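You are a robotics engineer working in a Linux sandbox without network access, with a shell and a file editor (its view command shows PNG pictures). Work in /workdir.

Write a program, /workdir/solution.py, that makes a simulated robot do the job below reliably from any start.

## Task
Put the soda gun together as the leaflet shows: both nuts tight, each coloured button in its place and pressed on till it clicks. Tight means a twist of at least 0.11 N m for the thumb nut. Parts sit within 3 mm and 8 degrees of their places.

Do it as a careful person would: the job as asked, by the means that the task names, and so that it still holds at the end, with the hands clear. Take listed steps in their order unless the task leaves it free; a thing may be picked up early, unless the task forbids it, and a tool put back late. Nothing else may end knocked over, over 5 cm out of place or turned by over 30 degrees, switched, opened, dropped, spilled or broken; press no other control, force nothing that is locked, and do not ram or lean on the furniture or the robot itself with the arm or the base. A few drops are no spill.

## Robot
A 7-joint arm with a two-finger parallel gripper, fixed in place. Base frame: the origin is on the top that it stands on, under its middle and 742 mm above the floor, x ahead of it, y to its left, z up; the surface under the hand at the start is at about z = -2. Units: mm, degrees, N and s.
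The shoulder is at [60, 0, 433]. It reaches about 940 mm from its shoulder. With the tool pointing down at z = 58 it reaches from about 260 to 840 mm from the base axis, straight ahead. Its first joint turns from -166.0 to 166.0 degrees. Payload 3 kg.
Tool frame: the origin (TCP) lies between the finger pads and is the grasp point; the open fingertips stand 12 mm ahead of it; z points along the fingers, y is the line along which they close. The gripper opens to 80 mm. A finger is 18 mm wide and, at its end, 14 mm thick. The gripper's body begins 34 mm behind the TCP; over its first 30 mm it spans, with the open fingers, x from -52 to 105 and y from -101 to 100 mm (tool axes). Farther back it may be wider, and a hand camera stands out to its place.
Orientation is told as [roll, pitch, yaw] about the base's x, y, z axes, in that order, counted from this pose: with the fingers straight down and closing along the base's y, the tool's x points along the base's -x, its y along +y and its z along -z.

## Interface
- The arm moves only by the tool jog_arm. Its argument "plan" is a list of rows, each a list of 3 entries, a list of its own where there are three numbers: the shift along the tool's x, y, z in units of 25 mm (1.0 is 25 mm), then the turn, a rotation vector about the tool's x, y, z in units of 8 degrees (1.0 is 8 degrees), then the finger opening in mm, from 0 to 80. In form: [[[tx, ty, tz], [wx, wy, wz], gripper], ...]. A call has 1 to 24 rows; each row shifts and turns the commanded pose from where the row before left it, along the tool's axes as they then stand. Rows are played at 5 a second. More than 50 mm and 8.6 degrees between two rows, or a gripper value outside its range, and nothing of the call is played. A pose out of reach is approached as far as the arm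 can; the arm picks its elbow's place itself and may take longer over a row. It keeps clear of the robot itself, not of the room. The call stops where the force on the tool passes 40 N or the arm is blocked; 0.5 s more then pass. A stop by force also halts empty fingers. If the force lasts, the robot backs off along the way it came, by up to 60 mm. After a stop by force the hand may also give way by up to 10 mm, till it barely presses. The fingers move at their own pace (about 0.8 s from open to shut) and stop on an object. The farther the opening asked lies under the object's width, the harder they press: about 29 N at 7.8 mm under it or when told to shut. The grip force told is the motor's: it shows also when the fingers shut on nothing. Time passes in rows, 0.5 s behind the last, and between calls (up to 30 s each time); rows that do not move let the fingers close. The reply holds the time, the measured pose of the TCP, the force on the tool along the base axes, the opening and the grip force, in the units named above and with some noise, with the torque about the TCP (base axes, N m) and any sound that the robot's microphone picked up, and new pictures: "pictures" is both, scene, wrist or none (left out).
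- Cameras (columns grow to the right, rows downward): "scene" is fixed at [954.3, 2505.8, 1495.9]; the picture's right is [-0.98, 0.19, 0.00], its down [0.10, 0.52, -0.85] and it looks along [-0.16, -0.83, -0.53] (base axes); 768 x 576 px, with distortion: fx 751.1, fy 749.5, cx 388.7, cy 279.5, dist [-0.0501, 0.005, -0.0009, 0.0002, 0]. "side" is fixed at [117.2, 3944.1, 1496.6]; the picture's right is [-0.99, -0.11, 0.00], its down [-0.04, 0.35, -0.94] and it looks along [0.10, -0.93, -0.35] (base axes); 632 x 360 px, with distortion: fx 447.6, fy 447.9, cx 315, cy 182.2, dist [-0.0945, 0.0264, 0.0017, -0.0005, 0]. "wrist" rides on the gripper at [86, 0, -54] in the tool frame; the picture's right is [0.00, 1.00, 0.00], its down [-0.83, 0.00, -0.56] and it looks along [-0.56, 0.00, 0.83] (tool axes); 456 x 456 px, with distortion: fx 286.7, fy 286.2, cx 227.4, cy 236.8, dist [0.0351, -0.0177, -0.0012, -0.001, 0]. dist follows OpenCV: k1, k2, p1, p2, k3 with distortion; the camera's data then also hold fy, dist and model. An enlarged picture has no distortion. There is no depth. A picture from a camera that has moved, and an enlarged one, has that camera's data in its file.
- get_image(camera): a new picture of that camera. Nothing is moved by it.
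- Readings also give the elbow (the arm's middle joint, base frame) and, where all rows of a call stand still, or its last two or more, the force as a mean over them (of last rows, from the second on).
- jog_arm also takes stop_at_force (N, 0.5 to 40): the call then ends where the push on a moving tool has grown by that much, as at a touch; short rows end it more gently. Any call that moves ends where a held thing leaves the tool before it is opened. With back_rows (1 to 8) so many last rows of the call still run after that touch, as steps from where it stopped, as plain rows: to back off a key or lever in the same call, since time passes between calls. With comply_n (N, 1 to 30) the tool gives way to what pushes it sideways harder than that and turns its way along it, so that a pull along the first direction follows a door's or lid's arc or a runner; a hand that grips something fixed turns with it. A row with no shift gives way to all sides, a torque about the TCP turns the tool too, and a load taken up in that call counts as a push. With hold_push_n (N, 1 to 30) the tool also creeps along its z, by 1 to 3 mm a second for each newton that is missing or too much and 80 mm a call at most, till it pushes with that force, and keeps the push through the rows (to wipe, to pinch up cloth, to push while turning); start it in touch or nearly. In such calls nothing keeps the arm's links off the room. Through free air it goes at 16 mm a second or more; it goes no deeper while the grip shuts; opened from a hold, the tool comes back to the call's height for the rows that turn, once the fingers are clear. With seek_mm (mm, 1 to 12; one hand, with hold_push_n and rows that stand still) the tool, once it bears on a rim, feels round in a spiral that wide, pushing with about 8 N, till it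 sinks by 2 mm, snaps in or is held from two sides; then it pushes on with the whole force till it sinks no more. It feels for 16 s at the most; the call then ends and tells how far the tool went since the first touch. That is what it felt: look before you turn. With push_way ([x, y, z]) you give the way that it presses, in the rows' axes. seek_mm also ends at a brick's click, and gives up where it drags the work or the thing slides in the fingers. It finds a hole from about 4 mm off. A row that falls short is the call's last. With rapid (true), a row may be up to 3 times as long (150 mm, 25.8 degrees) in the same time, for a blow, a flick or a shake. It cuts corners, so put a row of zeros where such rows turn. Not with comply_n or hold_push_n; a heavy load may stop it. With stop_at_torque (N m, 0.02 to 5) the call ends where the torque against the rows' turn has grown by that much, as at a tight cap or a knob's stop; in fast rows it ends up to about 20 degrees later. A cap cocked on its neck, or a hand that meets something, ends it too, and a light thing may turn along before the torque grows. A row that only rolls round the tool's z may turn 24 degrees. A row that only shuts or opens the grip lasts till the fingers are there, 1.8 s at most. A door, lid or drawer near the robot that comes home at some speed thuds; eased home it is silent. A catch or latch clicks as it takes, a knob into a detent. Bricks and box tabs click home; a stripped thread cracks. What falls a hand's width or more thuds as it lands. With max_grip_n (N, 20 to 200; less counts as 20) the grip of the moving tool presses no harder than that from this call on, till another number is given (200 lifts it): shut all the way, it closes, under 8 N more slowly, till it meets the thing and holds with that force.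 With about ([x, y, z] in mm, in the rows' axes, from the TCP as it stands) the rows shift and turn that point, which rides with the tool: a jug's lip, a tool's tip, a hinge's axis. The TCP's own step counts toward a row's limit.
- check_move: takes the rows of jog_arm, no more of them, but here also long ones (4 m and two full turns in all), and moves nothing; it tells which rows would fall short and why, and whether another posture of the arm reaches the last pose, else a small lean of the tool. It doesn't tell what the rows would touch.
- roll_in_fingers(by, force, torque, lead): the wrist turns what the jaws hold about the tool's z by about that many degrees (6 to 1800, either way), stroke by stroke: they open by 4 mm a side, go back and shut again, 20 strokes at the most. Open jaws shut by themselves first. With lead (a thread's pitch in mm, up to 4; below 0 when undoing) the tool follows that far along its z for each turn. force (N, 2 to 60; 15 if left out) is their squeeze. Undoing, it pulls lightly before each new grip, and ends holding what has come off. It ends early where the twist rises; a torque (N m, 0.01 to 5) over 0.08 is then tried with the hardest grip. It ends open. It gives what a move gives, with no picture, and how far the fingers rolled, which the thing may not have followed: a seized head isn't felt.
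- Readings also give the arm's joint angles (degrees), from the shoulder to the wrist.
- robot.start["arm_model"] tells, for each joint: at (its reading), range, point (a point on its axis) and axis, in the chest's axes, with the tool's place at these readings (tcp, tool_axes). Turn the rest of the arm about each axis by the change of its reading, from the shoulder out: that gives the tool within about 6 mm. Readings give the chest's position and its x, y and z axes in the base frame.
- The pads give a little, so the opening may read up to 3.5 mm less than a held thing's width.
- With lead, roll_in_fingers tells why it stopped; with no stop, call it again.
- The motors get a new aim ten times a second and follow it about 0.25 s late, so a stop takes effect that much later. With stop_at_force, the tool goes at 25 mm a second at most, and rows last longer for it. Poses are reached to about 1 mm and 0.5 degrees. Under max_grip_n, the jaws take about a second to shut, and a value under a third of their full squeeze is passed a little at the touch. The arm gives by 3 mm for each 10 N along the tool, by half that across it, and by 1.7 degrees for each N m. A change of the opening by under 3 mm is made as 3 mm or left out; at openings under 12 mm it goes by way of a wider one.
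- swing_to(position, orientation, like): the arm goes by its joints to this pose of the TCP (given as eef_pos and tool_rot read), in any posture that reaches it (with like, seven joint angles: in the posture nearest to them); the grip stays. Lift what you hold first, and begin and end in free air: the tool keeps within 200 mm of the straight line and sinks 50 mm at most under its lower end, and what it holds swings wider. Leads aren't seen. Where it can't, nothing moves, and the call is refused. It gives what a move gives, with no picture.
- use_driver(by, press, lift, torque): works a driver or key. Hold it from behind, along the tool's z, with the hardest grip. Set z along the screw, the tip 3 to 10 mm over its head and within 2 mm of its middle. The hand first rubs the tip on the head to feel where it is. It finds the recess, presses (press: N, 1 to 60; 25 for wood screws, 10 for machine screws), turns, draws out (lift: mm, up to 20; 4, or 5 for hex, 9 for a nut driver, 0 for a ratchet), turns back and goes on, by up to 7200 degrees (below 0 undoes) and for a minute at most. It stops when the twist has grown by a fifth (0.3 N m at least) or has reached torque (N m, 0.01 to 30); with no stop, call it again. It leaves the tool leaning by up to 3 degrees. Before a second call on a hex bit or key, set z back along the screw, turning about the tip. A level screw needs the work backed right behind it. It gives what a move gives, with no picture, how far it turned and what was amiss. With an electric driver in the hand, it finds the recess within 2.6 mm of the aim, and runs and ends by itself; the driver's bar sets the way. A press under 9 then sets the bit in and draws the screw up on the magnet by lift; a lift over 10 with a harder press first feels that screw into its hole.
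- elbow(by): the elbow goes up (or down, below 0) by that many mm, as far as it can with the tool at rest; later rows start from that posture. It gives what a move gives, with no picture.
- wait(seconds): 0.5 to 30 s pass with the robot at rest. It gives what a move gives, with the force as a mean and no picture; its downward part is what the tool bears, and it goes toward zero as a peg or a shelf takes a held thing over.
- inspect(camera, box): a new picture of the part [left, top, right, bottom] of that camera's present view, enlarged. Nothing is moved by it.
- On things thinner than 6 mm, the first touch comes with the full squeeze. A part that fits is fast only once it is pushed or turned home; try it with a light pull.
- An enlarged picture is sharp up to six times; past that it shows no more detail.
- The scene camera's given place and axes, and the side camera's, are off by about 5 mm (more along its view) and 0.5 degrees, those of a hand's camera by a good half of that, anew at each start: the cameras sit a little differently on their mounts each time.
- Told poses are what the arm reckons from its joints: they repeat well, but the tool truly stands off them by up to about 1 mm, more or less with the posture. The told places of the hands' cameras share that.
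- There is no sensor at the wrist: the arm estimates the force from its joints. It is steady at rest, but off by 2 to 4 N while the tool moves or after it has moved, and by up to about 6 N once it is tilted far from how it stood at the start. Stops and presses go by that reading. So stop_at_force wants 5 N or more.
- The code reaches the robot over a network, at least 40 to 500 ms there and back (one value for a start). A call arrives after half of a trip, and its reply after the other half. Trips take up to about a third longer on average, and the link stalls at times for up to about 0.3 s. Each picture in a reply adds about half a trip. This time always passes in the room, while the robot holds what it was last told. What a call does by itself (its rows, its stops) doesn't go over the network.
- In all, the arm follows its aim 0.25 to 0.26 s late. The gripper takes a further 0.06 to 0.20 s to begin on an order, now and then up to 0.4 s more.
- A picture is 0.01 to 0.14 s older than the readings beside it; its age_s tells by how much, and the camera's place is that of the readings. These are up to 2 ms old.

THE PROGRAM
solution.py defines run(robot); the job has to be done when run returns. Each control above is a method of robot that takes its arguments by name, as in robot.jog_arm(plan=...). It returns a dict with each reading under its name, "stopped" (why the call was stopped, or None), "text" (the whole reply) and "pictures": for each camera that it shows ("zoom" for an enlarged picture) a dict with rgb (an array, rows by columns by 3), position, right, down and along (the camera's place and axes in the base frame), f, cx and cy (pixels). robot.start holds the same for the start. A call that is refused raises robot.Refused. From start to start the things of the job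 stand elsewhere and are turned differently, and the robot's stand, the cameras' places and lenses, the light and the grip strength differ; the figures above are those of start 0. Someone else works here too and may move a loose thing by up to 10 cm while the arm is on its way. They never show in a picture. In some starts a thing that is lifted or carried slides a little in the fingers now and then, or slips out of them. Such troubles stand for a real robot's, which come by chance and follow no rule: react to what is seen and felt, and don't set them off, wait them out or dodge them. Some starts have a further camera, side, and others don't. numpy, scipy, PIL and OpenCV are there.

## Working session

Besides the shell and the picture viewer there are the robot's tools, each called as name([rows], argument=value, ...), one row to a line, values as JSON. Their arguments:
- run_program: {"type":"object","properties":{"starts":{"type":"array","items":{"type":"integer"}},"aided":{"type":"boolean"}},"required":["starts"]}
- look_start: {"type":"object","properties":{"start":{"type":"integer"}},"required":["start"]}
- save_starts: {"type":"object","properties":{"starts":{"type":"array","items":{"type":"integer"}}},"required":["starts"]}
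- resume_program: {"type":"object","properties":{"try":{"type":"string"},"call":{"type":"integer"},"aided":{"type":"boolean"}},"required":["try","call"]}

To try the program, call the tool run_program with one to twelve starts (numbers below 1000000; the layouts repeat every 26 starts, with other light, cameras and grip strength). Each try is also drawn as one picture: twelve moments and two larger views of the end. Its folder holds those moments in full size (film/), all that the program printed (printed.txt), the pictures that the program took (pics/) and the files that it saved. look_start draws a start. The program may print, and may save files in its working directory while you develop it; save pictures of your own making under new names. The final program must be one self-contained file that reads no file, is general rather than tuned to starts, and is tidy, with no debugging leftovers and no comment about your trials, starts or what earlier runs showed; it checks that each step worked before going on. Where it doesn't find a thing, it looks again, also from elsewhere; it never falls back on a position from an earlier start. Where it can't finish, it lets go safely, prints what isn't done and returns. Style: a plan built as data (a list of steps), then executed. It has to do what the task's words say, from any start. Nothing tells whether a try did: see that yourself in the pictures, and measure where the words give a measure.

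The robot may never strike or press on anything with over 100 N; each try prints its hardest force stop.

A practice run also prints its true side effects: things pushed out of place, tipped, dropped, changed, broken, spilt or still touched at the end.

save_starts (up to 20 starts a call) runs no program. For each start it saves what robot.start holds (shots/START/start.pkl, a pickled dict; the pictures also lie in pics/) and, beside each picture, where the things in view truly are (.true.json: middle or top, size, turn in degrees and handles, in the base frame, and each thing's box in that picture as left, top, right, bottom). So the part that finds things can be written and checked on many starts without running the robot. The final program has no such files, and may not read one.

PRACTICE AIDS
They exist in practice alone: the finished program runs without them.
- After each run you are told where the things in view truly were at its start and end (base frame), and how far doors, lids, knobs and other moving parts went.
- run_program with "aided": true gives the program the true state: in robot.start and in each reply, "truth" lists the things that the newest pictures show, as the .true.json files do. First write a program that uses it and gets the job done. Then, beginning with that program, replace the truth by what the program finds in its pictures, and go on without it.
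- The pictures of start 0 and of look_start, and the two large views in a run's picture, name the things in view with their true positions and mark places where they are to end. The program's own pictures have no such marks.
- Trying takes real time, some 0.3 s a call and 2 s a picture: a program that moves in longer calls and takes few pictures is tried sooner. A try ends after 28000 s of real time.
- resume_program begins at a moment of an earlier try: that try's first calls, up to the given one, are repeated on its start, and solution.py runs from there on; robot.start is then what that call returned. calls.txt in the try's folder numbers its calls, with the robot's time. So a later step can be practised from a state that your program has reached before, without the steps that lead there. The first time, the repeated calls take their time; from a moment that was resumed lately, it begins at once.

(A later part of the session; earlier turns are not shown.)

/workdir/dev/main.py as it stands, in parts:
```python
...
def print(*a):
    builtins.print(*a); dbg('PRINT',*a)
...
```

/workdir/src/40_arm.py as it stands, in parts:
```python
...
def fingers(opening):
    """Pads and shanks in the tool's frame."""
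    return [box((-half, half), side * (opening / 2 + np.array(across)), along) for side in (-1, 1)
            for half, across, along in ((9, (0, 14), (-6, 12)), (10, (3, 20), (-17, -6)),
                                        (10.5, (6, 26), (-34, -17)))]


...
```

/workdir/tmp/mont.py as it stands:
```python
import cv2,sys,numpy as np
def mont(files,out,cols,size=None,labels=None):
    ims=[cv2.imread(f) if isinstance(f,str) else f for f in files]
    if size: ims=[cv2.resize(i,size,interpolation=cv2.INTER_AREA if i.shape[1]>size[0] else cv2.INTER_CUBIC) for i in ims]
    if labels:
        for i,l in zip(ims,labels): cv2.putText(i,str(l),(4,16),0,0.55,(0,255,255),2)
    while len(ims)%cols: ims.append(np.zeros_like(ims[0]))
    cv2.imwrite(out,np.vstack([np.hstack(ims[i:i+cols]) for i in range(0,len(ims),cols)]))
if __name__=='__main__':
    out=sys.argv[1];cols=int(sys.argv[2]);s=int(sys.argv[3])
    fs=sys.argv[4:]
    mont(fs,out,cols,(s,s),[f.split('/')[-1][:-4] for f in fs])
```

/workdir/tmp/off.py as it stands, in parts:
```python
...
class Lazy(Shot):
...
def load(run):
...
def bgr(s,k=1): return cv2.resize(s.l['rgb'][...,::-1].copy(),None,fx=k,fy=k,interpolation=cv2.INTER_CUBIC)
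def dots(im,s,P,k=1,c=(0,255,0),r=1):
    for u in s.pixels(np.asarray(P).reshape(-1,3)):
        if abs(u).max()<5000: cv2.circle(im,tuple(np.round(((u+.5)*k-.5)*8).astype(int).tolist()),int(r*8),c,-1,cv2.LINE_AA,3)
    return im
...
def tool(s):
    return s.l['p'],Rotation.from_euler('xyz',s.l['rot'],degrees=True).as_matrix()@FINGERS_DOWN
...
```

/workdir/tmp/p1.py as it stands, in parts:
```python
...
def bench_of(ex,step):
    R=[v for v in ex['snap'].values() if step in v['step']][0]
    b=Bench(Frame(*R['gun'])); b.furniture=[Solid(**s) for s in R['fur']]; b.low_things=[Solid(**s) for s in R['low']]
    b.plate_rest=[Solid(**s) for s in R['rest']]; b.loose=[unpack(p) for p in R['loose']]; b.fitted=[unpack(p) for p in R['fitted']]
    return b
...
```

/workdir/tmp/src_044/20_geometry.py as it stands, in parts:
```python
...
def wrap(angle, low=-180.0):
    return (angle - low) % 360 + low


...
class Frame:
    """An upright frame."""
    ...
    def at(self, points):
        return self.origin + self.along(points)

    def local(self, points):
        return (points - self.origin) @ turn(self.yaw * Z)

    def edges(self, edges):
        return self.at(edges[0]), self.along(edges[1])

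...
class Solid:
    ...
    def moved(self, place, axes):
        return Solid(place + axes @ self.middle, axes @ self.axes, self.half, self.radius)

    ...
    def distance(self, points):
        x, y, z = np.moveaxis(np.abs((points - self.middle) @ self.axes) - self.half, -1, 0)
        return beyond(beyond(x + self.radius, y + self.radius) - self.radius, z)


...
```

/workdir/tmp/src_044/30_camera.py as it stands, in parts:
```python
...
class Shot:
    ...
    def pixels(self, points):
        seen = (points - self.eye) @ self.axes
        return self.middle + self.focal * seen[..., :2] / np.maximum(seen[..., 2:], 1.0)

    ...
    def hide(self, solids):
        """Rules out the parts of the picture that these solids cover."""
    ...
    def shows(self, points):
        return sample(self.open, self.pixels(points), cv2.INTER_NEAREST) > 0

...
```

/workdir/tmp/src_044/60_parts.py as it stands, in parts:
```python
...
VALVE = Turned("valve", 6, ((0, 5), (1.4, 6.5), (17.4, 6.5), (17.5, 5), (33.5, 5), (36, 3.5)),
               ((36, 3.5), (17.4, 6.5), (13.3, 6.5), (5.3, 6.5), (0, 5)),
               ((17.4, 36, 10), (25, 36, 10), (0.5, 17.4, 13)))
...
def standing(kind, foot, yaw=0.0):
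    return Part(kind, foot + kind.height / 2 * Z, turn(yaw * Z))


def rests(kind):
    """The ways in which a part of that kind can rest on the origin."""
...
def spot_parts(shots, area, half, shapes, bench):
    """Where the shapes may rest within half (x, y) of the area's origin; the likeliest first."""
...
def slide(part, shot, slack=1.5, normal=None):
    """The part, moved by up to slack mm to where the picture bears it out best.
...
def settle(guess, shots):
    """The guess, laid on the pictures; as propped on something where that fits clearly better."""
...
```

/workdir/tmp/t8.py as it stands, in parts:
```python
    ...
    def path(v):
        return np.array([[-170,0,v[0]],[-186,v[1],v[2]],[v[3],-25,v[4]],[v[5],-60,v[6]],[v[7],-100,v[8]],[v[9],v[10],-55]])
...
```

View /workdir/runs/048_start393/film.png

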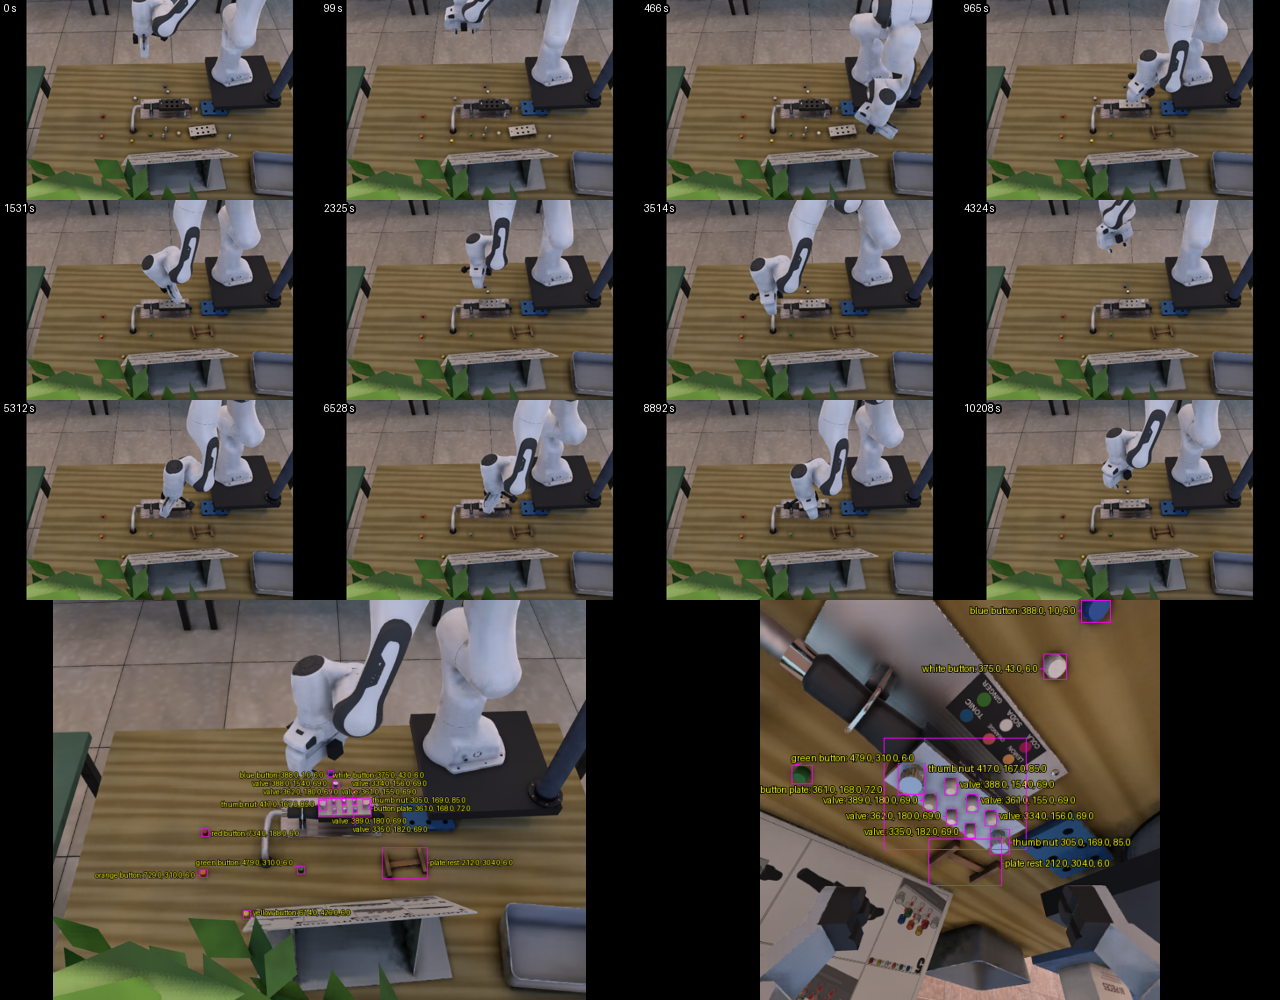

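```bash
cd /workdir && sed -n '/STEP put on the yellow/,$p' runs/048_start393/dbg.txt | grep -n "pic\|^[<>]" | head -30 | cut -c1-150; cat tmp/v2.py; cat tmp/off.py
```

```text
2:> pick button+1 [-208.8 -178.8  -63.2] s0.68
6:> look_again button+1 [-208.8 -178.8  -63.2] s0.68
8:   #602 pic 116 look_again
9:< look_again button+1 [-208.6 -178.9  -63.2] s0.70
16:> recover
19:> examine button+1 [-208.8 -178.8  -60. ] s1.00
23:   #613 pic 117 examine
26:   #616 pic 118 examine
27:< examine NOTHING
28:> sweep 
31:   #619 pic 119 sweep
34:   #622 pic 120 sweep
35:< sweep button+0 [-194.5 -127.6  -62.6] s0.29 | button+0 [-203.6  -91.6  -61.4] s0.24 | button+0 [-201.1 -104.8  -62.6] s0.23 | button+0 [-157.4  -
36:> examine button+0 [-194.5 -127.6  -62.6] s0.29
39:   #625 pic 121 examine
42:   #628 pic 122 examine
43:< examine NOTHING
44:> sweep 
47:   #631 pic 123 sweep
50:   #634 pic 124 sweep
54:   #638 pic 125 sweep
57:   #641 pic 126 sweep
60:   #644 pic 127 sweep
64:   #648 pic 128 sweep
67:   #651 pic 129 sweep
70:   #654 pic 130 sweep
73:   #657 pic 131 sweep
76:   #660 pic 132 sweep
79:   #663 pic 133 sweep
84:   #668 pic 134 sweep
"""v2.py cols w RUN:idx ... pictures from several runs with the best logged fit"""
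exec(open('/workdir/tmp/off.py').read())
def unpack(d): return Part(**dict(d,kind={k.name:k for k in KINDS}[d['kind']]))
ims=[];lab=[]
for a in sys.argv[3:]:
    run,idx=a.split('@'); S,ex,gun=load(run)
    for i in eval('list(np.r_[%s])'%idx):
        s=S[i]; im=bgr(s); sc=0
        if s.l.get('parts'):
            p=max((unpack(r) for _,r in s.l['parts']),key=lambda p:p.score); sc=p.score; dots(im,s,p.edges(s.eye)[0][::2])
        ims.append(im); lab.append('%s %d %s %.2f'%(run[9:],i,s.tag[:8],sc))
w=int(sys.argv[2]); mont(ims,'tmp/a.png',int(sys.argv[1]),(w,w),lab)
import sys,glob,pickle,time
sys.path.insert(0,'/workdir/tmp')
from mont import mont
for f in sorted(glob.glob('/workdir/src/*.py')): exec(compile(open(f).read(),f,'exec'))
np.set_printoptions(precision=2, suppress=True, linewidth=200, legacy='1.25')
class Lazy(Shot):
    def __init__(s,l,mount): s.tag=l['tag']; s._l=l; s._m=mount
    def __getattr__(s,k):
        if 'l' in s.__dict__: raise AttributeError(k)
        l=s.l=dict(s._l)
        if l['rgb'].ndim<3: l['rgb']=cv2.imdecode(l['rgb'],1)
        Shot.__init__(s,l,s._m); return getattr(s,k)
def load(run):
    if '/' not in run: run='/workdir/runs/'+run
    L=pickle.load(open(run+'/log.pkl','rb')); ex=pickle.load(open(run+'/extra.pkl','rb'))
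    S=[Lazy(l,ex.get('mount',np.zeros(6))) for l in L]
    truth={}
    for l in L:
        for t in l['truth'] or []: truth[(t['name'],)+tuple(t['centre'])]=t
    ex['truth']=list(truth.values())
    return S,ex,Frame(*ex['gun']) if 'gun' in ex else None
def ortho(s,o,ax,ay,xr,yr,k):
    A,B=np.meshgrid(np.arange(xr[0],xr[1],1/k),np.arange(yr[1],yr[0],-1/k))
    P=o+A[...,None]*ax+B[...,None]*ay
    return (sample(s.rgb,s.pixels(P))*s.shows(P,0)[...,None])[...,::-1].astype(np.uint8).copy()
def bgr(s,k=1): return cv2.resize(s.l['rgb'][...,::-1].copy(),None,fx=k,fy=k,interpolation=cv2.INTER_CUBIC)
def dots(im,s,P,k=1,c=(0,255,0),r=1):
    for u in s.pixels(np.asarray(P).reshape(-1,3)):
        if abs(u).max()<5000: cv2.circle(im,tuple(np.round(((u+.5)*k-.5)*8).astype(int).tolist()),int(r*8),c,-1,cv2.LINE_AA,3)
    return im
RUNS={int(r.split('start')[1]):r for r in glob.glob('/workdir/runs/009_*')+glob.glob('/workdir/runs/010_*')+['/workdir/runs/008_start11'] if not r.endswith('start1')}
def grid(im,xr,yr,k,step=20):
    for x in range(int(np.ceil(xr[0]/step))*step,xr[1],step):
        u=int((x-xr[0])*k); im[::4,u]=(0,255,255); cv2.putText(im,str(x),(u+1,10),0,0.33,(0,255,0),1)
    for y in range(int(np.ceil((yr[0]+1)/step))*step,yr[1],step):
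        v=int((yr[1]-y)*k); im[v,::4]=(0,255,255); cv2.putText(im,str(y),(1,v-1),0,0.33,(0,255,0),1)
    return im
def tool(s):
    return s.l['p'],Rotation.from_euler('xyz',s.l['rot'],degrees=True).as_matrix()@FINGERS_DOWN
def masked(s,gun=None):
    s.hide([f.moved(*tool(s)) for f in fingers(s.l['width'])])
    if gun: s.hide(gun.solids(GUN_BODY)+STAND)
    return s
def small(ex): return [t for t in ex['truth'] if t['name'] in('valve','thumb nut') or t['name'].endswith(' button')]
```

```bash
cd /workdir && python3 tmp/v2.py 2 600 048_start393@119,120; cat > tmp/g1.py <<'E'
__name__='x'
exec(open('/workdir/tmp/p1.py').read())
S,ex,gun=load('048_start393'); b=bench_of(ex,'put on the yellow')
p=np.array([614.,426,6]); print(gun.local(p))
for i in (119,120): print(S[i].pixels(p),S[i].size)
print([round(float(s.distance(p)),1) for s in b.furniture])
print([t for t in ex['truth'] if 'leaf' in t['name']][:1])
E
python3 tmp/g1.py
```

```text
[-245.94 -265.23  -63.58]
[ 98.35 173.59] 456
[320.43 285.12] 456
[-6.8, 90.7, 472.1]
[{'name': 'leaflet', 'centre': [365.0, 507.0, 139.0], 'size': [441.0, 202.0, 279.0], 'yaw': 2.0, 'tilt': 0, 'foot_top_z': [-1.0, 278.0]}]
```

View /workdir/tmp/a.png

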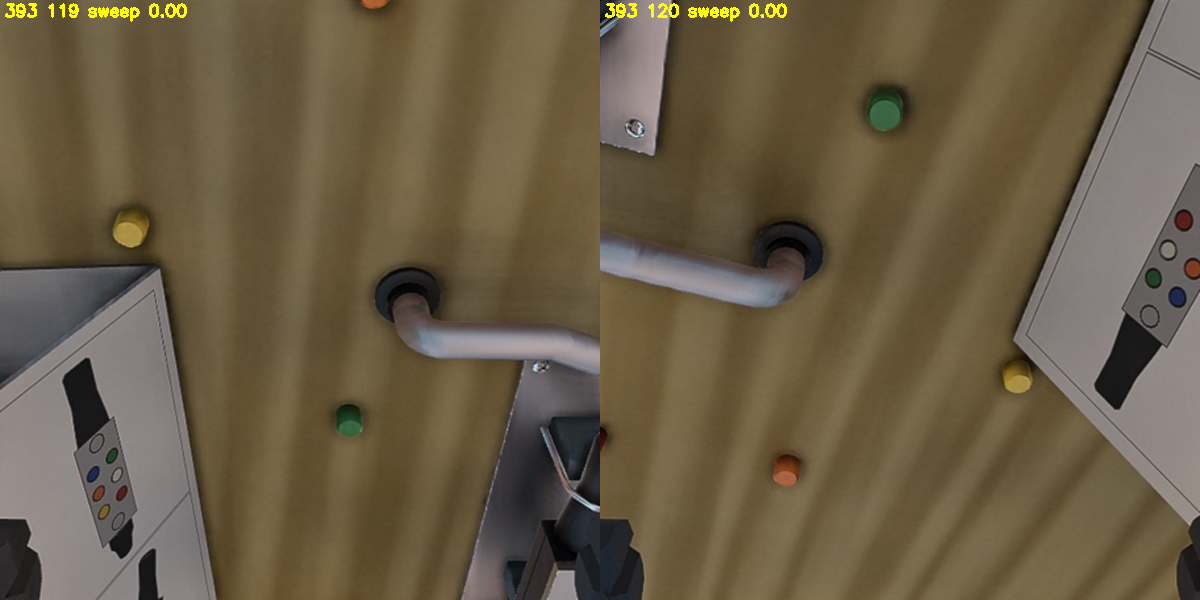

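```bash
cd /workdir && cat > tmp/g2.py <<'E'
__name__='x'
exec(open('/workdir/tmp/p1.py').read())
import os
out=[]
for run in sorted(glob.glob('runs/0[34]*')):
    if not os.path.exists(run+'/log.pkl'): continue
    S,ex,gun=load('/workdir/'+run)
    idx=[i for i,s in enumerate(S) if s.tag=='map_furniture']
    T=[t for t in ex['truth'] if t['name']=='leaflet']
    if len(idx)<3 or not T or not ex['snap']: continue
    t=T[0]; R=list(ex['snap'].values())[0]; f=R['fur'][1]
    c=gun.local(np.array(t['centre'])); m=gun.local(f['middle'])
    ax=f['axes']; d=(np.array(t['centre'])-f['middle'])@ax
    print(run[5:],int(run.split('start')[1])%26,'true',c.round(),t['size'],'yaw %.0f'%(wrap(2*(t['yaw']-gun.yaw))/2),'spare -x %.0f +x %.0f'%(f['half'][0]+d[0]-t['size'][0]/2,f['half'][0]-d[0]-t['size'][0]/2),'front %.0f'%(165-d[1]-t['size'][1]/2))
    out.append(dict(run=run,l=[S[i]._l for i in idx[:3]],mount=ex['mount'],gun=ex['gun'],t=t,others=[u for u in ex['truth'] if u['name'] not in('valve','thumb nut') and 'button' not in u['name']]))
pickle.dump(out,open('tmp/leaf.pkl','wb'))
E
python3 tmp/g2.py
```

```text
031_start195 13 true [-102. -351.   53.] [389.0, 178.0, 245.0] yaw -8 spare -x 25 +x 16 front -1
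031_start200 18 true [  12. -353.   55.] [395.0, 181.0, 250.0] yaw 10 spare -x 21 +x 17 front -1
031_start209 1 true [  34. -342.   73.] [453.0, 208.0, 286.0] yaw 7 spare -x 24 +x 16 front -4
031_start212 4 true [  -3. -339.   72.] [453.0, 208.0, 286.0] yaw -11 spare -x 18 +x 18 front -0
031_start213 5 true [  -9. -348.   57.] [401.0, 184.0, 254.0] yaw 3 spare -x 18 +x 16 front -4
031_start214 6 true [-108. -334.   69.] [441.0, 202.0, 279.0] yaw 1 spare -x 29 +x 19 front 1
031_start216 8 true [ -18. -354.   73.] [452.0, 207.0, 286.0] yaw -2 spare -x 20 +x 17 front -3
031_start217 9 true [-115. -349.   59.] [409.0, 188.0, 258.0] yaw -10 spare -x 19 +x 18 front -3
031_start220 12 true [  94. -350.   68.] [438.0, 201.0, 277.0] yaw 7 spare -x 19 +x 17 front -2
031_start222 14 true [  88. -351.   63.] [423.0, 194.0, 267.0] yaw 2 spare -x 22 +x 22 front -2
031_start227 19 true [  79. -360.   69.] [438.0, 201.0, 277.0] yaw -0 spare -x 20 +x 18 front -3
031_start230 22 true [  23. -340.   68.] [438.0, 201.0, 277.0] yaw 3 spare -x 20 +x 19 front -3
032_start141 11 true [-128. -333.   65.] [428.0, 196.0, 270.0] yaw 0 spare -x 16 +x 77 front 0
032_start189 7 true [  32. -317.   55.] [394.0, 181.0, 249.0] yaw 8 spare -x 21 +x 16 front -1
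032_start200 18 true [  12. -353.   55.] [395.0, 181.0, 250.0] yaw 10 spare -x 21 +x 17 front -1
032_start209 1 true [  35. -342.   73.] [453.0, 208.0, 286.0] yaw 7 spare -x 23 +x 17 front -4
032_start212 4 true [  -2. -339.   72.] [453.0, 208.0, 286.0] yaw -11 spare -x 17 +x 19 front -0
032_start213 5 true [  -9. -348.   57.] [401.0, 184.0, 254.0] yaw 3 spare -x 18 +x 16 front -2
032_start217 9 true [-114. -349.   59.] [409.0, 188.0, 258.0] yaw -10 spare -x 18 +x 19 front -3
032_start220 12 true [  94. -350.   68.] [438.0, 201.0, 277.0] yaw 7 spare -x 17 +x 19 front -2
032_start222 14 true [  88. -351.   63.] [423.0, 194.0, 267.0] yaw 2 spare -x 22 +x 22 front -2
032_start237 3 true [   5. -339.   70.] [441.0, 202.0, 279.0] yaw 3 spare -x 19 +x 21 front -2
032_start239 5 true [ -10. -348.   57.] [401.0, 184.0, 254.0] yaw 3 spare -x 17 +x 18 front -3
032_start244 10 true [ -98. -361.   53.] [388.0, 178.0, 245.0] yaw -6 spare -x 18 +x 31 front -1
034_start315 3 true [   4. -339.   70.] [441.0, 202.0, 279.0] yaw 3 spare -x 19 +x 20 front -1
034_start324 12 true [  94. -351.   69.] [438.0, 201.0, 277.0] yaw 7 spare -x 18 +x 19 front -1
034_start325 13 true [-101. -352.   52.] [389.0, 178.0, 245.0] yaw -8 spare -x 31 +x 15 front 1
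034_start326 14 true [  88. -351.   63.] [423.0, 194.0, 267.0] yaw 2 spare -x 21 +x 23 front -1
034_start327 15 true [  48. -335.   66.] [430.0, 197.0, 272.0] yaw 5 spare -x 21 +x 17 front -2
034_start328 16 true [  31. -352.   69.] [445.0, 204.0, 281.0] yaw 3 spare -x 14 +x 25 front -3
034_start329 17 true [ -86. -365.   65.] [427.0, 196.0, 269.0] yaw -4 spare -x 18 +x 18 front -0
034_start330 18 true [  11. -353.   55.] [395.0, 181.0, 250.0] yaw 10 spare -x 20 +x 18 front -1
034_start331 19 true [  78. -360.   68.] [438.0, 201.0, 277.0] yaw -0 spare -x 21 +x 16 front -1
034_start332 20 true [  84. -329.   61.] [412.0, 189.0, 260.0] yaw -5 spare -x 22 +x 16 front -2
034_start333 21 true [  54. -344.   63.] [419.0, 192.0, 265.0] yaw -6 spare -x 18 +x 23 front -2
034_start335 23 true [  28. -356.   67.] [435.0, 199.0, 275.0] yaw 2 spare -x 19 +x 21 front -1
035_start312 0 true [ -30. -370.   72.] [451.0, 207.0, 285.0] yaw -5 spare -x 20 +x 20 front -3
035_start315 3 true [   4. -339.   70.] [441.0, 202.0, 279.0] yaw 3 spare -x 19 +x 20 front -1
035_start318 6 true [-108. -332.   69.] [441.0, 202.0, 279.0] yaw 2 spare -x 35 +x 18 front -1
035_start321 9 true [-116. -349.   59.] [409.0, 188.0, 258.0] yaw -10 spare -x 17 +x 16 front -3
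035_start328 16 true [  30. -352.   69.] [445.0, 204.0, 281.0] yaw 3 spare -x 17 +x 23 front -3
035_start332 20 true [  83. -329.   61.] [412.0, 189.0, 260.0] yaw -5 spare -x 20 +x 14 front -1
036_start213 5 true [  -9. -348.   57.] [401.0, 184.0, 254.0] yaw 3 spare -x 19 +x 16 front -4
036_start222 14 true [  87. -351.   62.] [423.0, 194.0, 267.0] yaw 2 spare -x 21 +x 23 front -2
036_start237 3 true [   5. -339.   70.] [441.0, 202.0, 279.0] yaw 3 spare -x 19 +x 21 front -2
036_start334 22 true [  28. -338.   68.] [438.0, 201.0, 277.0] yaw 3 spare -x 24 +x 14 front -3
036_start336 24 true [  12. -347.   58.] [407.0, 187.0, 257.0] yaw 2 spare -x 17 +x 21 front -5
036_start337 25 true [  49. -357.   62.] [417.0, 191.0, 263.0] yaw 11 spare -x 19 +x 16 front -1
036_start342 4 true [  -1. -339.   72.] [453.0, 208.0, 286.0] yaw -11 spare -x 18 +x 18 front -1
036_start345 7 true [  30. -317.   55.] [394.0, 181.0, 249.0] yaw 8 spare -x 22 +x 19 front -3
036_start346 8 true [ -19. -354.   73.] [452.0, 207.0, 286.0] yaw -2 spare -x 21 +x 16 front -3
036_start353 15 true [  46. -334.   66.] [430.0, 197.0, 272.0] yaw 5 spare -x 18 +x 15 front -1
036_start354 16 true [  32. -352.   71.] [445.0, 204.0, 281.0] yaw 2 spare -x 16 +x 24 front -2
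036_start359 21 true [  55. -344.   63.] [419.0, 192.0, 265.0] yaw -6 spare -x 20 +x 17 front -1
040_start158 2 true [  16. -352.   53.] [389.0, 179.0, 246.0] yaw -1 spare -x 19 +x 18 front -2
040_start213 5 true [  -9. -348.   57.] [401.0, 184.0, 254.0] yaw 3 spare -x 18 +x 16 front -4
040_start217 9 true [-115. -349.   59.] [409.0, 188.0, 258.0] yaw -10 spare -x 19 +x 18 front -4
040_start315 3 true [   3. -339.   70.] [441.0, 202.0, 279.0] yaw 3 spare -x 19 +x 21 front -1
040_start325 13 true [-101. -352.   52.] [389.0, 178.0, 245.0] yaw -8 spare -x 30 +x 16 front 1
040_start342 4 true [  -1. -339.   73.] [453.0, 208.0, 286.0] yaw -11 spare -x 20 +x 20 front -3
040_start431 15 true [  50. -334.   65.] [430.0, 197.0, 272.0] yaw 6 spare -x 20 +x 14 front 1
040_start433 17 true [ -88. -363.   64.] [427.0, 196.0, 269.0] yaw -5 spare -x 17 +x 19 front -3
040_start434 18 true [  12. -354.   55.] [395.0, 181.0, 250.0] yaw 10 spare -x 19 +x 15 front 1
040_start435 19 true [  78. -361.   68.] [438.0, 201.0, 277.0] yaw -0 spare -x 21 +x 17 front -1
040_start436 20 true [  82. -330.   60.] [412.0, 189.0, 260.0] yaw -5 spare -x 20 +x 18 front -1
040_start437 21 true [  54. -345.   63.] [419.0, 192.0, 265.0] yaw -6 spare -x 17 +x 24 front -2
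041_start158 2 true [  16. -353.   54.] [389.0, 179.0, 246.0] yaw -1 spare -x 20 +x 17 front -2
041_start213 5 true [  -9. -348.   57.] [401.0, 184.0, 254.0] yaw 3 spare -x 18 +x 17 front -4
041_start217 9 true [-116. -349.   59.] [409.0, 188.0, 258.0] yaw -10 spare -x 18 +x 19 front -3
041_start315 3 true [   4. -339.   70.] [441.0, 202.0, 279.0] yaw 3 spare -x 17 +x 18 front -1
041_start325 13 true [-101. -352.   52.] [389.0, 178.0, 245.0] yaw -8 spare -x 29 +x 17 front 1
041_start342 4 true [  -1. -339.   73.] [453.0, 208.0, 286.0] yaw -11 spare -x 19 +x 16 front -1
041_start431 15 true [  51. -334.   65.] [430.0, 197.0, 272.0] yaw 6 spare -x 20 +x 14 front 1
041_start433 17 true [ -88. -363.   65.] [427.0, 196.0, 269.0] yaw -4 spare -x 16 +x 20 front -3
041_start434 18 true [  13. -354.   56.] [395.0, 181.0, 250.0] yaw 10 spare -x 20 +x 14 front 2
041_start435 19 true [  80. -360.   68.] [438.0, 201.0, 277.0] yaw -0 spare -x 21 +x 17 front -1
041_start436 20 true [  82. -330.   60.] [412.0, 189.0, 260.0] yaw -5 spare -x 20 +x 18 front -3
041_start437 21 true [  54. -345.   63.] [419.0, 192.0, 265.0] yaw -6 spare -x 17 +x 19 front -1
042_start141 11 true [-128. -333.   65.] [428.0, 196.0, 270.0] yaw 0 spare -x 15 +x 77 front 0
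042_start189 7 true [  33. -317.   55.] [394.0, 181.0, 249.0] yaw 8 spare -x 21 +x 15 front -1
042_start213 5 true [ -10. -348.   57.] [401.0, 184.0, 254.0] yaw 3 spare -x 17 +x 17 front -4
042_start217 9 true [-115. -349.   59.] [409.0, 188.0, 258.0] yaw -10 spare -x 19 +x 18 front -4
042_start220 12 true [  94. -350.   68.] [438.0, 201.0, 277.0] yaw 7 spare -x 17 +x 19 front -2
042_start237 3 true [   4. -339.   70.] [441.0, 202.0, 279.0] yaw 3 spare -x 18 +x 22 front -2
042_start244 10 true [ -98. -361.   53.] [388.0, 178.0, 245.0] yaw -6 spare -x 17 +x 28 front -1
042_start325 13 true [-101. -352.   52.] [389.0, 178.0, 245.0] yaw -8 spare -x 30 +x 16 front 1
042_start328 16 true [  31. -351.   69.] [445.0, 204.0, 281.0] yaw 3 spare -x 17 +x 27 front -3
042_start337 25 true [  49. -357.   62.] [417.0, 191.0, 263.0] yaw 11 spare -x 20 +x 15 front -1
042_start433 17 true [ -89. -363.   65.] [427.0, 196.0, 269.0] yaw -5 spare -x 18 +x 18 front -3
042_start435 19 true [  79. -361.   68.] [438.0, 201.0, 277.0] yaw -0 spare -x 21 +x 17 front -1
043_start364 0 true [ -29. -370.   72.] [451.0, 207.0, 285.0] yaw -5 spare -x 17 +x 18 front -3
043_start366 2 true [  18. -353.   54.] [389.0, 179.0, 246.0] yaw -1 spare -x 20 +x 17 front -2
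043_start368 4 true [  -1. -339.   72.] [453.0, 208.0, 286.0] yaw -11 spare -x 20 +x 20 front -1
043_start371 7 true [  32. -317.   54.] [394.0, 181.0, 249.0] yaw 8 spare -x 20 +x 16 front -2
043_start374 10 true [-101. -360.   53.] [388.0, 178.0, 245.0] yaw -6 spare -x 16 +x 24 front -1
043_start375 11 true [-130. -333.   65.] [428.0, 196.0, 270.0] yaw -0 spare -x 17 +x 31 front -2
043_start377 13 true [-101. -352.   52.] [389.0, 178.0, 245.0] yaw -8 spare -x 21 +x 16 front 1
043_start381 17 true [ -86. -364.   65.] [427.0, 196.0, 269.0] yaw -4 spare -x 22 +x 19 front -3
043_start384 20 true [  79. -330.   60.] [412.0, 189.0, 260.0] yaw -6 spare -x 19 +x 19 front -2
043_start386 22 true [  26. -340.   68.] [438.0, 201.0, 277.0] yaw 3 spare -x 23 +x 15 front -2
043_start388 24 true [  13. -348.   58.] [407.0, 187.0, 257.0] yaw 2 spare -x 19 +x 23 front -2
043_start389 25 true [  51. -357.   62.] [417.0, 191.0, 263.0] yaw 11 spare -x 22 +x 13 front -1
046_start368 4 true [  -0. -339.   73.] [453.0, 208.0, 286.0] yaw -10 spare -x 22 +x 18 front -1
046_start525 5 true [  -9. -349.   57.] [401.0, 184.0, 254.0] yaw 4 spare -x 18 +x 17 front -1
047_start525 5 true [  -9. -349.   57.] [401.0, 184.0, 254.0] yaw 4 spare -x 18 +x 17 front -1
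048_start391 1 true [  33. -342.   74.] [453.0, 208.0, 286.0] yaw 6 spare -x 21 +x 19 front -3
048_start393 3 true [   5. -340.   69.] [441.0, 202.0, 279.0] yaw 3 spare -x 39 +x 19 front -3
048_start394 4 true [  -2. -339.   73.] [453.0, 208.0, 286.0] yaw -11 spare -x 18 +x 22 front -3
048_start395 5 true [ -10. -348.   57.] [401.0, 184.0, 254.0] yaw 3 spare -x 18 +x 21 front -2
048_start402 12 true [  96. -350.   69.] [438.0, 201.0, 277.0] yaw 7 spare -x 21 +x 16 front -1
048_start404 14 true [  89. -350.   64.] [423.0, 194.0, 267.0] yaw 2 spare -x 25 +x 19 front -1
048_start405 15 true [  48. -334.   65.] [430.0, 197.0, 272.0] yaw 5 spare -x 22 +x 17 front -2
048_start406 16 true [  27. -353.   70.] [445.0, 204.0, 281.0] yaw 2 spare -x 17 +x 23 front 1
048_start408 18 true [  10. -353.   55.] [395.0, 181.0, 250.0] yaw 10 spare -x 18 +x 20 front -3
048_start409 19 true [  79. -360.   69.] [438.0, 201.0, 277.0] yaw -0 spare -x 20 +x 17 front -1
048_start411 21 true [  55. -344.   63.] [419.0, 192.0, 265.0] yaw -6 spare -x 20 +x 21 front -2
048_start413 23 true [  27. -355.   67.] [435.0, 199.0, 275.0] yaw 2 spare -x 20 +x 20 front -2
```

```bash
cd /workdir && cat > tmp/g3.py <<'E'
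__name__='x'
exec(open('/workdir/tmp/p1.py').read())
S,ex,gun=load('048_start406'); b=bench_of(ex,'valve 1')
p=gun.at([149.2,32.1,-51.6]); print([(gun.local(s.middle).round(),s.half,round(float(s.distance(p-10*Z)),1)) for s in b.low_things[4:]])
ims=[];lab=[]
v=standing(VALVE,p-18*Z)
for i,s in enumerate(S):
    if s.tag=='sweep' and s._l['call']<666:
        u=s.pixels(p)
        if (u>10).all() and (u<446).all() and abs(u-228).max()<170:
            im=bgr(s); dots(im,s,[p+25*Z],r=2); ims.append(im); lab.append('%d c%d %.2f'%(i,s.l['call'],slide(v,s,3).score))
print(lab); mont(ims[:12],'tmp/a.png',4,(400,400),lab[:12])
E
python3 tmp/g3.py; grep "< sweep" runs/048_start406/dbg.txt | head -1
```

```text
[(array([226., -10., -63.]), array([69.37, 46.54,  7.  ]), 5.2)]
['18 c62 0.50', '31 c108 0.49', '71 c252 0.55', '84 c291 0.49', '99 c356 0.46', '112 c403 0.50', '144 c516 0.59', '158 c575 0.53', '171 c623 0.46']
< sweep button+1 [-271.3 -125.3  -62.9] s0.68 | button+1 [-147.9  138.6  -62.4] s0.68 | button+1 [-156.4 -123.2  -62.9] s0.67 | button+1 [-14.1 156.8 -63.2] s0.64 | button+1 [-14.2 156.8 -63.1] s0.64 | button+1 [ -40.4 -161.7  -62.5] s0.63 | thumb nut+1 [ -5.7 -84.1 -59.6] s0.59 | thumb nut+1 [-91.7 -92.6 -59.5] s0.59 | button+1 [-12.  156.5 -62.7] s0.58 | button plate+1 [ 163.2 -141.   -52. ] s0.56 | button+1 [ -61.5 -212.1  -62.2] s0.55 | valve+1 [275.9 181.9 -51.3] s0.54 | button+0 [ 25.7 -27.3 -58.9] s0.53 | valve+1 [ 321.8 -138.3  -52.3] s0.46 | valve+1 [  42.  -144.2  -50.6] s0.44 | thumb nut+1 [-157.  -123.   -63.2] s0.44 | thumb nut+1 [ -40.4 -161.8  -61.6] s0.42 | thumb nut+1 [-273.7 -125.8  -61.9] s0.42 | thumb nut+1 [-272.7 -126.1  -61.6] s0.42 | thumb nut+1 [ -61.8 -211.5  -62. ] s0.41 | thumb nut+1 [-144.9  137.3  -61.9] s0.40 | valve+1 [ 30.1  47.6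 -50.1] s0.40 | valve+1 [124.5 118.2 -53.9] s0.40 | button+0 [-277.6  183.9  -61.3] s0.39
```

View /workdir/tmp/a.png

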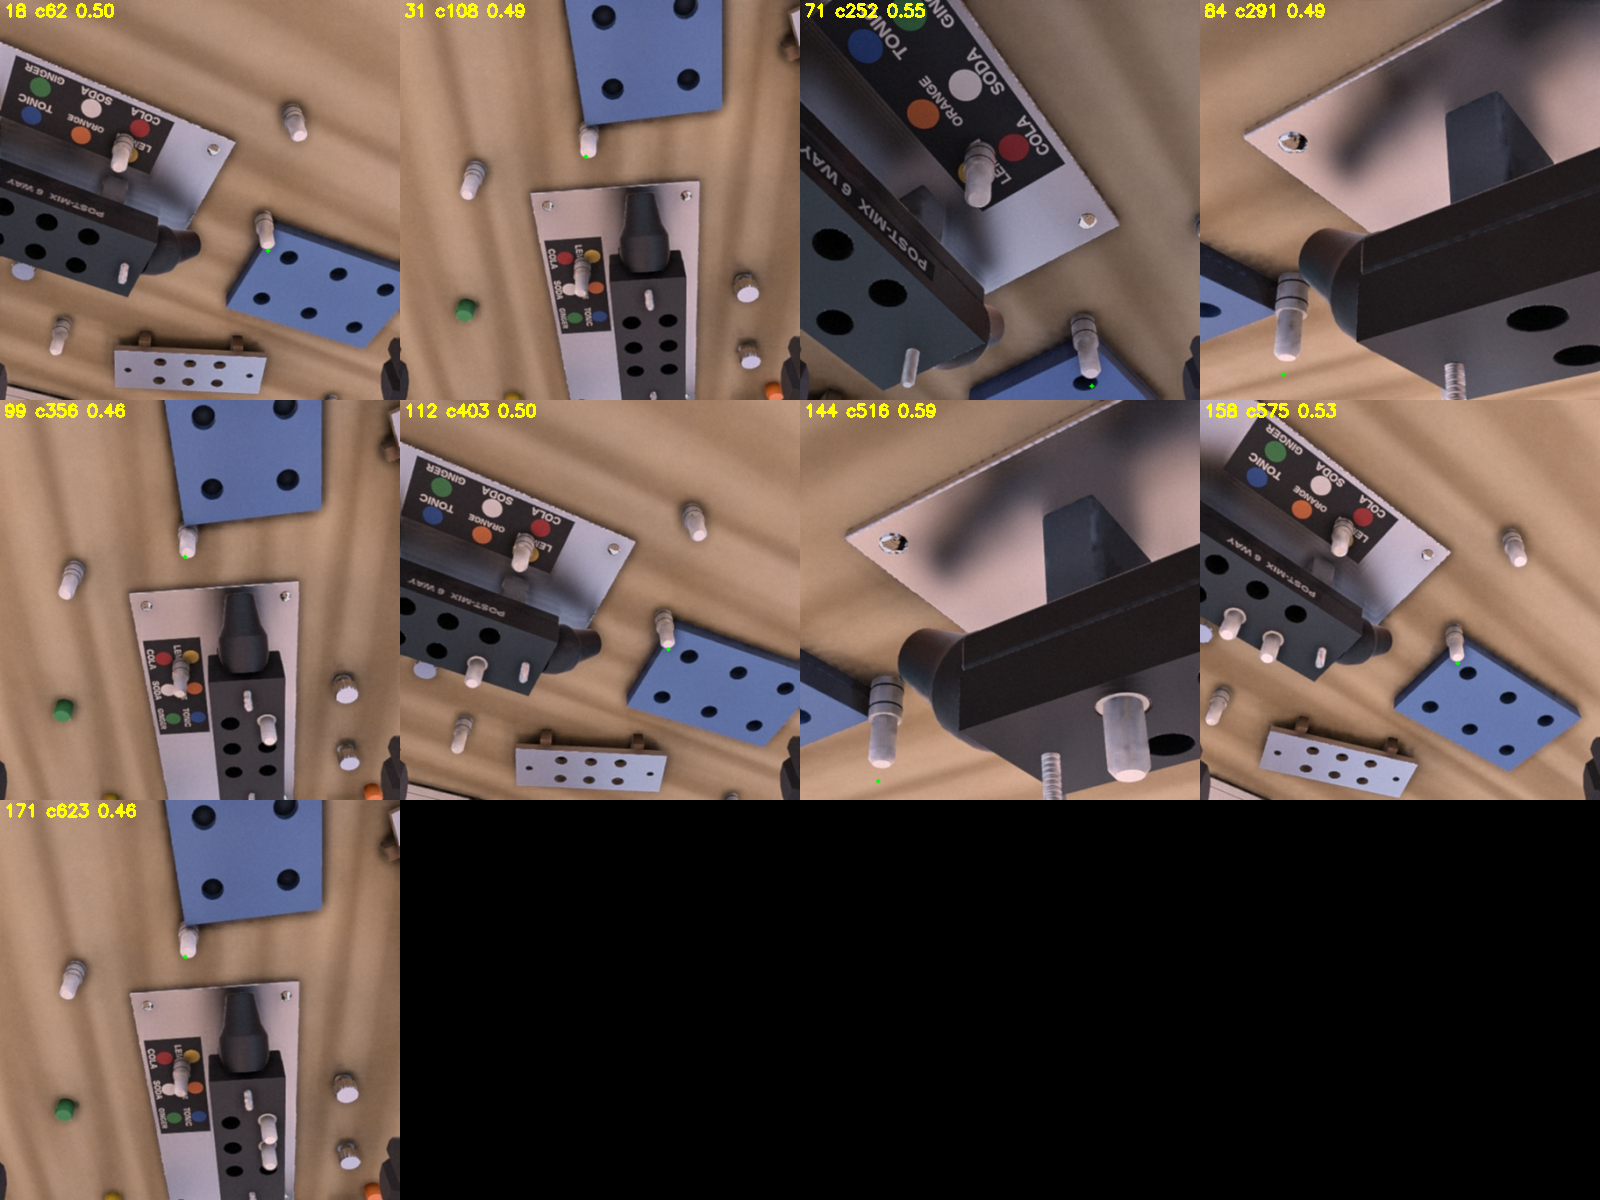

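```bash
cd /workdir && cat > tmp/g4.py <<'E'
__name__='x'
exec(open('/workdir/tmp/p1.py').read())
S,ex,gun=load('048_start406'); b=bench_of(ex,'valve 1')
p=gun.at([149.2,32.1,-51.6])
for pair in ((18,31),(99,112),(158,171)):
    shots=[S[i] for i in pair]
    for s in shots: s.hide([f.moved(*tool(s)) for f in fingers(82)]); s.hide(b.screens)
    print([s.shows(standing(VALVE,p-18*Z).edges(s.eye)[0]).mean() for s in shots])
    g=spot_parts(shots,Frame(b.table.at([95,30,0]),gun.yaw),(118,93),rests(VALVE),b)
    print([(gun.local(q.middle).round().tolist(),q.stance,round(float(q.score),2)) for q in g[:16]])
E
python3 tmp/g4.py
```

```text
[1.0, 1.0]
[([-3.0, -31.0, -60.0], 0, 0.39), ([-14.0, -31.0, -60.0], 0, 0.37), ([-29.0, -31.0, -60.0], 0, 0.36), ([16.0, -29.0, -49.0], 1, 0.34), ([30.0, 48.0, -49.0], 1, 0.34), ([5.0, -31.0, -60.0], 0, 0.34), ([16.0, -17.0, -60.0], 0, 0.33), ([84.0, -12.0, -60.0], 0, 0.31), ([9.0, -18.0, -60.0], 0, 0.31), ([82.0, -12.0, -64.0], 0, 0.31), ([125.0, 116.0, -52.0], 1, 0.3), ([-25.0, -43.0, -64.0], 0, 0.25), ([-16.0, -43.0, -64.0], 0, 0.25), ([-1.0, -19.0, -60.0], 0, 0.25), ([-10.0, -19.0, -60.0], 0, 0.25), ([-31.0, -19.0, -60.0], 0, 0.25)]
[1.0, 1.0]
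[([-31.0, -31.0, -60.0], 0, 0.37), ([15.0, -29.0, -49.0], 1, 0.35), ([4.0, -30.0, -60.0], 0, 0.35), ([22.0, -16.0, -60.0], 0, 0.33), ([16.0, -17.0, -60.0], 0, 0.33), ([125.0, 116.0, -52.0], 1, 0.32), ([30.0, 48.0, -49.0], 1, 0.32), ([9.0, -18.0, -60.0], 0, 0.31), ([80.0, -13.0, -60.0], 0, 0.27), ([78.0, -13.0, -64.0], 0, 0.27), ([32.0, -39.0, -49.0], 1, 0.26), ([-17.0, -43.0, -64.0], 0, 0.26), ([28.0, 23.0, -49.0], -1, 0.26), ([-31.0, -43.0, -64.0], 0, 0.25), ([-31.0, -19.0, -60.0], 0, 0.25), ([0.0, -41.0, -49.0], -1, 0.25)]
[1.0, 1.0]
[([-13.0, -31.0, -60.0], 0, 0.39), ([-31.0, -31.0, -60.0], 0, 0.38), ([-25.0, -31.0, -60.0], 0, 0.38), ([15.0, -29.0, -49.0], 1, 0.37), ([22.0, -16.0, -60.0], 0, 0.34), ([16.0, -17.0, -60.0], 0, 0.33), ([122.0, 116.0, -52.0], 1, 0.32), ([32.0, -27.0, -49.0], -1, 0.32), ([30.0, 48.0, -49.0], 1, 0.29), ([-14.0, -43.0, -64.0], 0, 0.27), ([149.0, 30.0, -52.0], 1, 0.27), ([-31.0, -43.0, -64.0], 0, 0.27), ([-22.0, -43.0, -64.0], 0, 0.27), ([-16.0, -19.0, -60.0], 0, 0.26), ([-31.0, -19.0, -60.0], 0, 0.26), ([-1.0, -19.0, -60.0], 0, 0.26)]
```

```bash
cd /workdir && cat > tmp/g4.py <<'E'
__name__='x'
exec(open('/workdir/tmp/p1.py').read())
S,ex,gun=load('048_start406'); b=bench_of(ex,'valve 1')
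p=gun.at([149.2,32.1,-51.6])
for pair in ((18,31),(99,112),(158,171)):
    shots=[S[i] for i in pair]
    for s in shots: s.hide([f.moved(*tool(s)) for f in fingers(82)]); s.hide(b.screens)
    t=time.time(); g=spot_parts(shots,Frame(b.table.at([95,30,0]),gun.yaw),(118,93),rests(VALVE),b); t1=time.time()
    r=[settle(q,shots) for q in g[:40]]
    print(len(g),'%.1f %.1f'%(t1-t,time.time()-t1),[(i,gun.local(q.middle).round().tolist(),q.stance,round(float(g[i].score),2),round(float(q.score),2)) for i,q in enumerate(r) if q.score>0.24])
E
python3 tmp/g4.py
```

```text
41 1.5 2.9 [(4, [30.0, 48.0, -50.0], 1, 0.34, 0.4), (10, [125.0, 116.0, -51.0], 1, 0.3, 0.58), (16, [151.0, 30.0, -53.0], 1, 0.24, 0.38), (24, [148.0, 31.0, -51.0], 1, 0.21, 0.42)]
31 1.4 2.2 [(5, [125.0, 116.0, -51.0], 1, 0.32, 0.55), (6, [30.0, 48.0, -49.0], 1, 0.32, 0.4), (21, [151.0, 31.0, -53.0], 1, 0.23, 0.4), (26, [148.0, 31.0, -52.0], 1, 0.2, 0.38)]
35 1.4 2.5 [(6, [123.0, 116.0, -52.0], 1, 0.32, 0.44), (8, [30.0, 48.0, -50.0], 1, 0.29, 0.37), (10, [148.0, 31.0, -51.0], 1, 0.27, 0.47), (28, [148.0, 31.0, -51.0], 1, 0.21, 0.45)]
```

```bash
cd /workdir && cat > tmp/g5.py <<'E'
__name__='x'
exec(open('/workdir/tmp/p1.py').read())
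L=pickle.load(open('tmp/leaf.pkl','rb'))
ims=[];lab=[]
for d in L:
    if d['run'][5:] in ('048_start393','042_start141','035_start318','042_start244'):
        for l in d['l']:
            ims.append(bgr(Lazy(l,d['mount']))); lab.append(d['run'][5:])
        gun=Frame(*d['gun'])
        print({u['name']:(gun.local(np.array(u['centre'])).round().tolist(),u['size']) for u in d['others']})
mont(ims,'tmp/a.png',3,(400,400),lab)
E
python3 tmp/g5.py
```

```text
{'leaflet': ([-108.0, -332.0, 69.0], [441.0, 202.0, 279.0]), 'plate rest': ([110.0, -114.0, -64.0], [93.0, 65.0, 13.0]), 'valve stand': ([230.0, 10.0, -63.0], [136.0, 90.0, 14.0])}
{'plate rest': ([139.0, -178.0, -63.0], [103.0, 72.0, 15.0]), 'leaflet': ([-128.0, -333.0, 65.0], [428.0, 196.0, 270.0])}
{'plate rest': ([169.0, -119.0, -63.0], [93.0, 65.0, 13.0]), 'valve stand': ([231.0, 10.0, -62.0], [136.0, 90.0, 14.0]), 'leaflet': ([-98.0, -361.0, 53.0], [388.0, 178.0, 245.0])}
{'plate rest': ([153.0, -133.0, -64.0], [101.0, 71.0, 14.0]), 'valve stand': ([230.0, 10.0, -64.0], [136.0, 90.0, 14.0]), 'leaflet': ([5.0, -340.0, 69.0], [441.0, 202.0, 279.0]), 'soaking tub': ([481.0, -384.0, -28.0], [268.0, 177.0, 85.0])}
```

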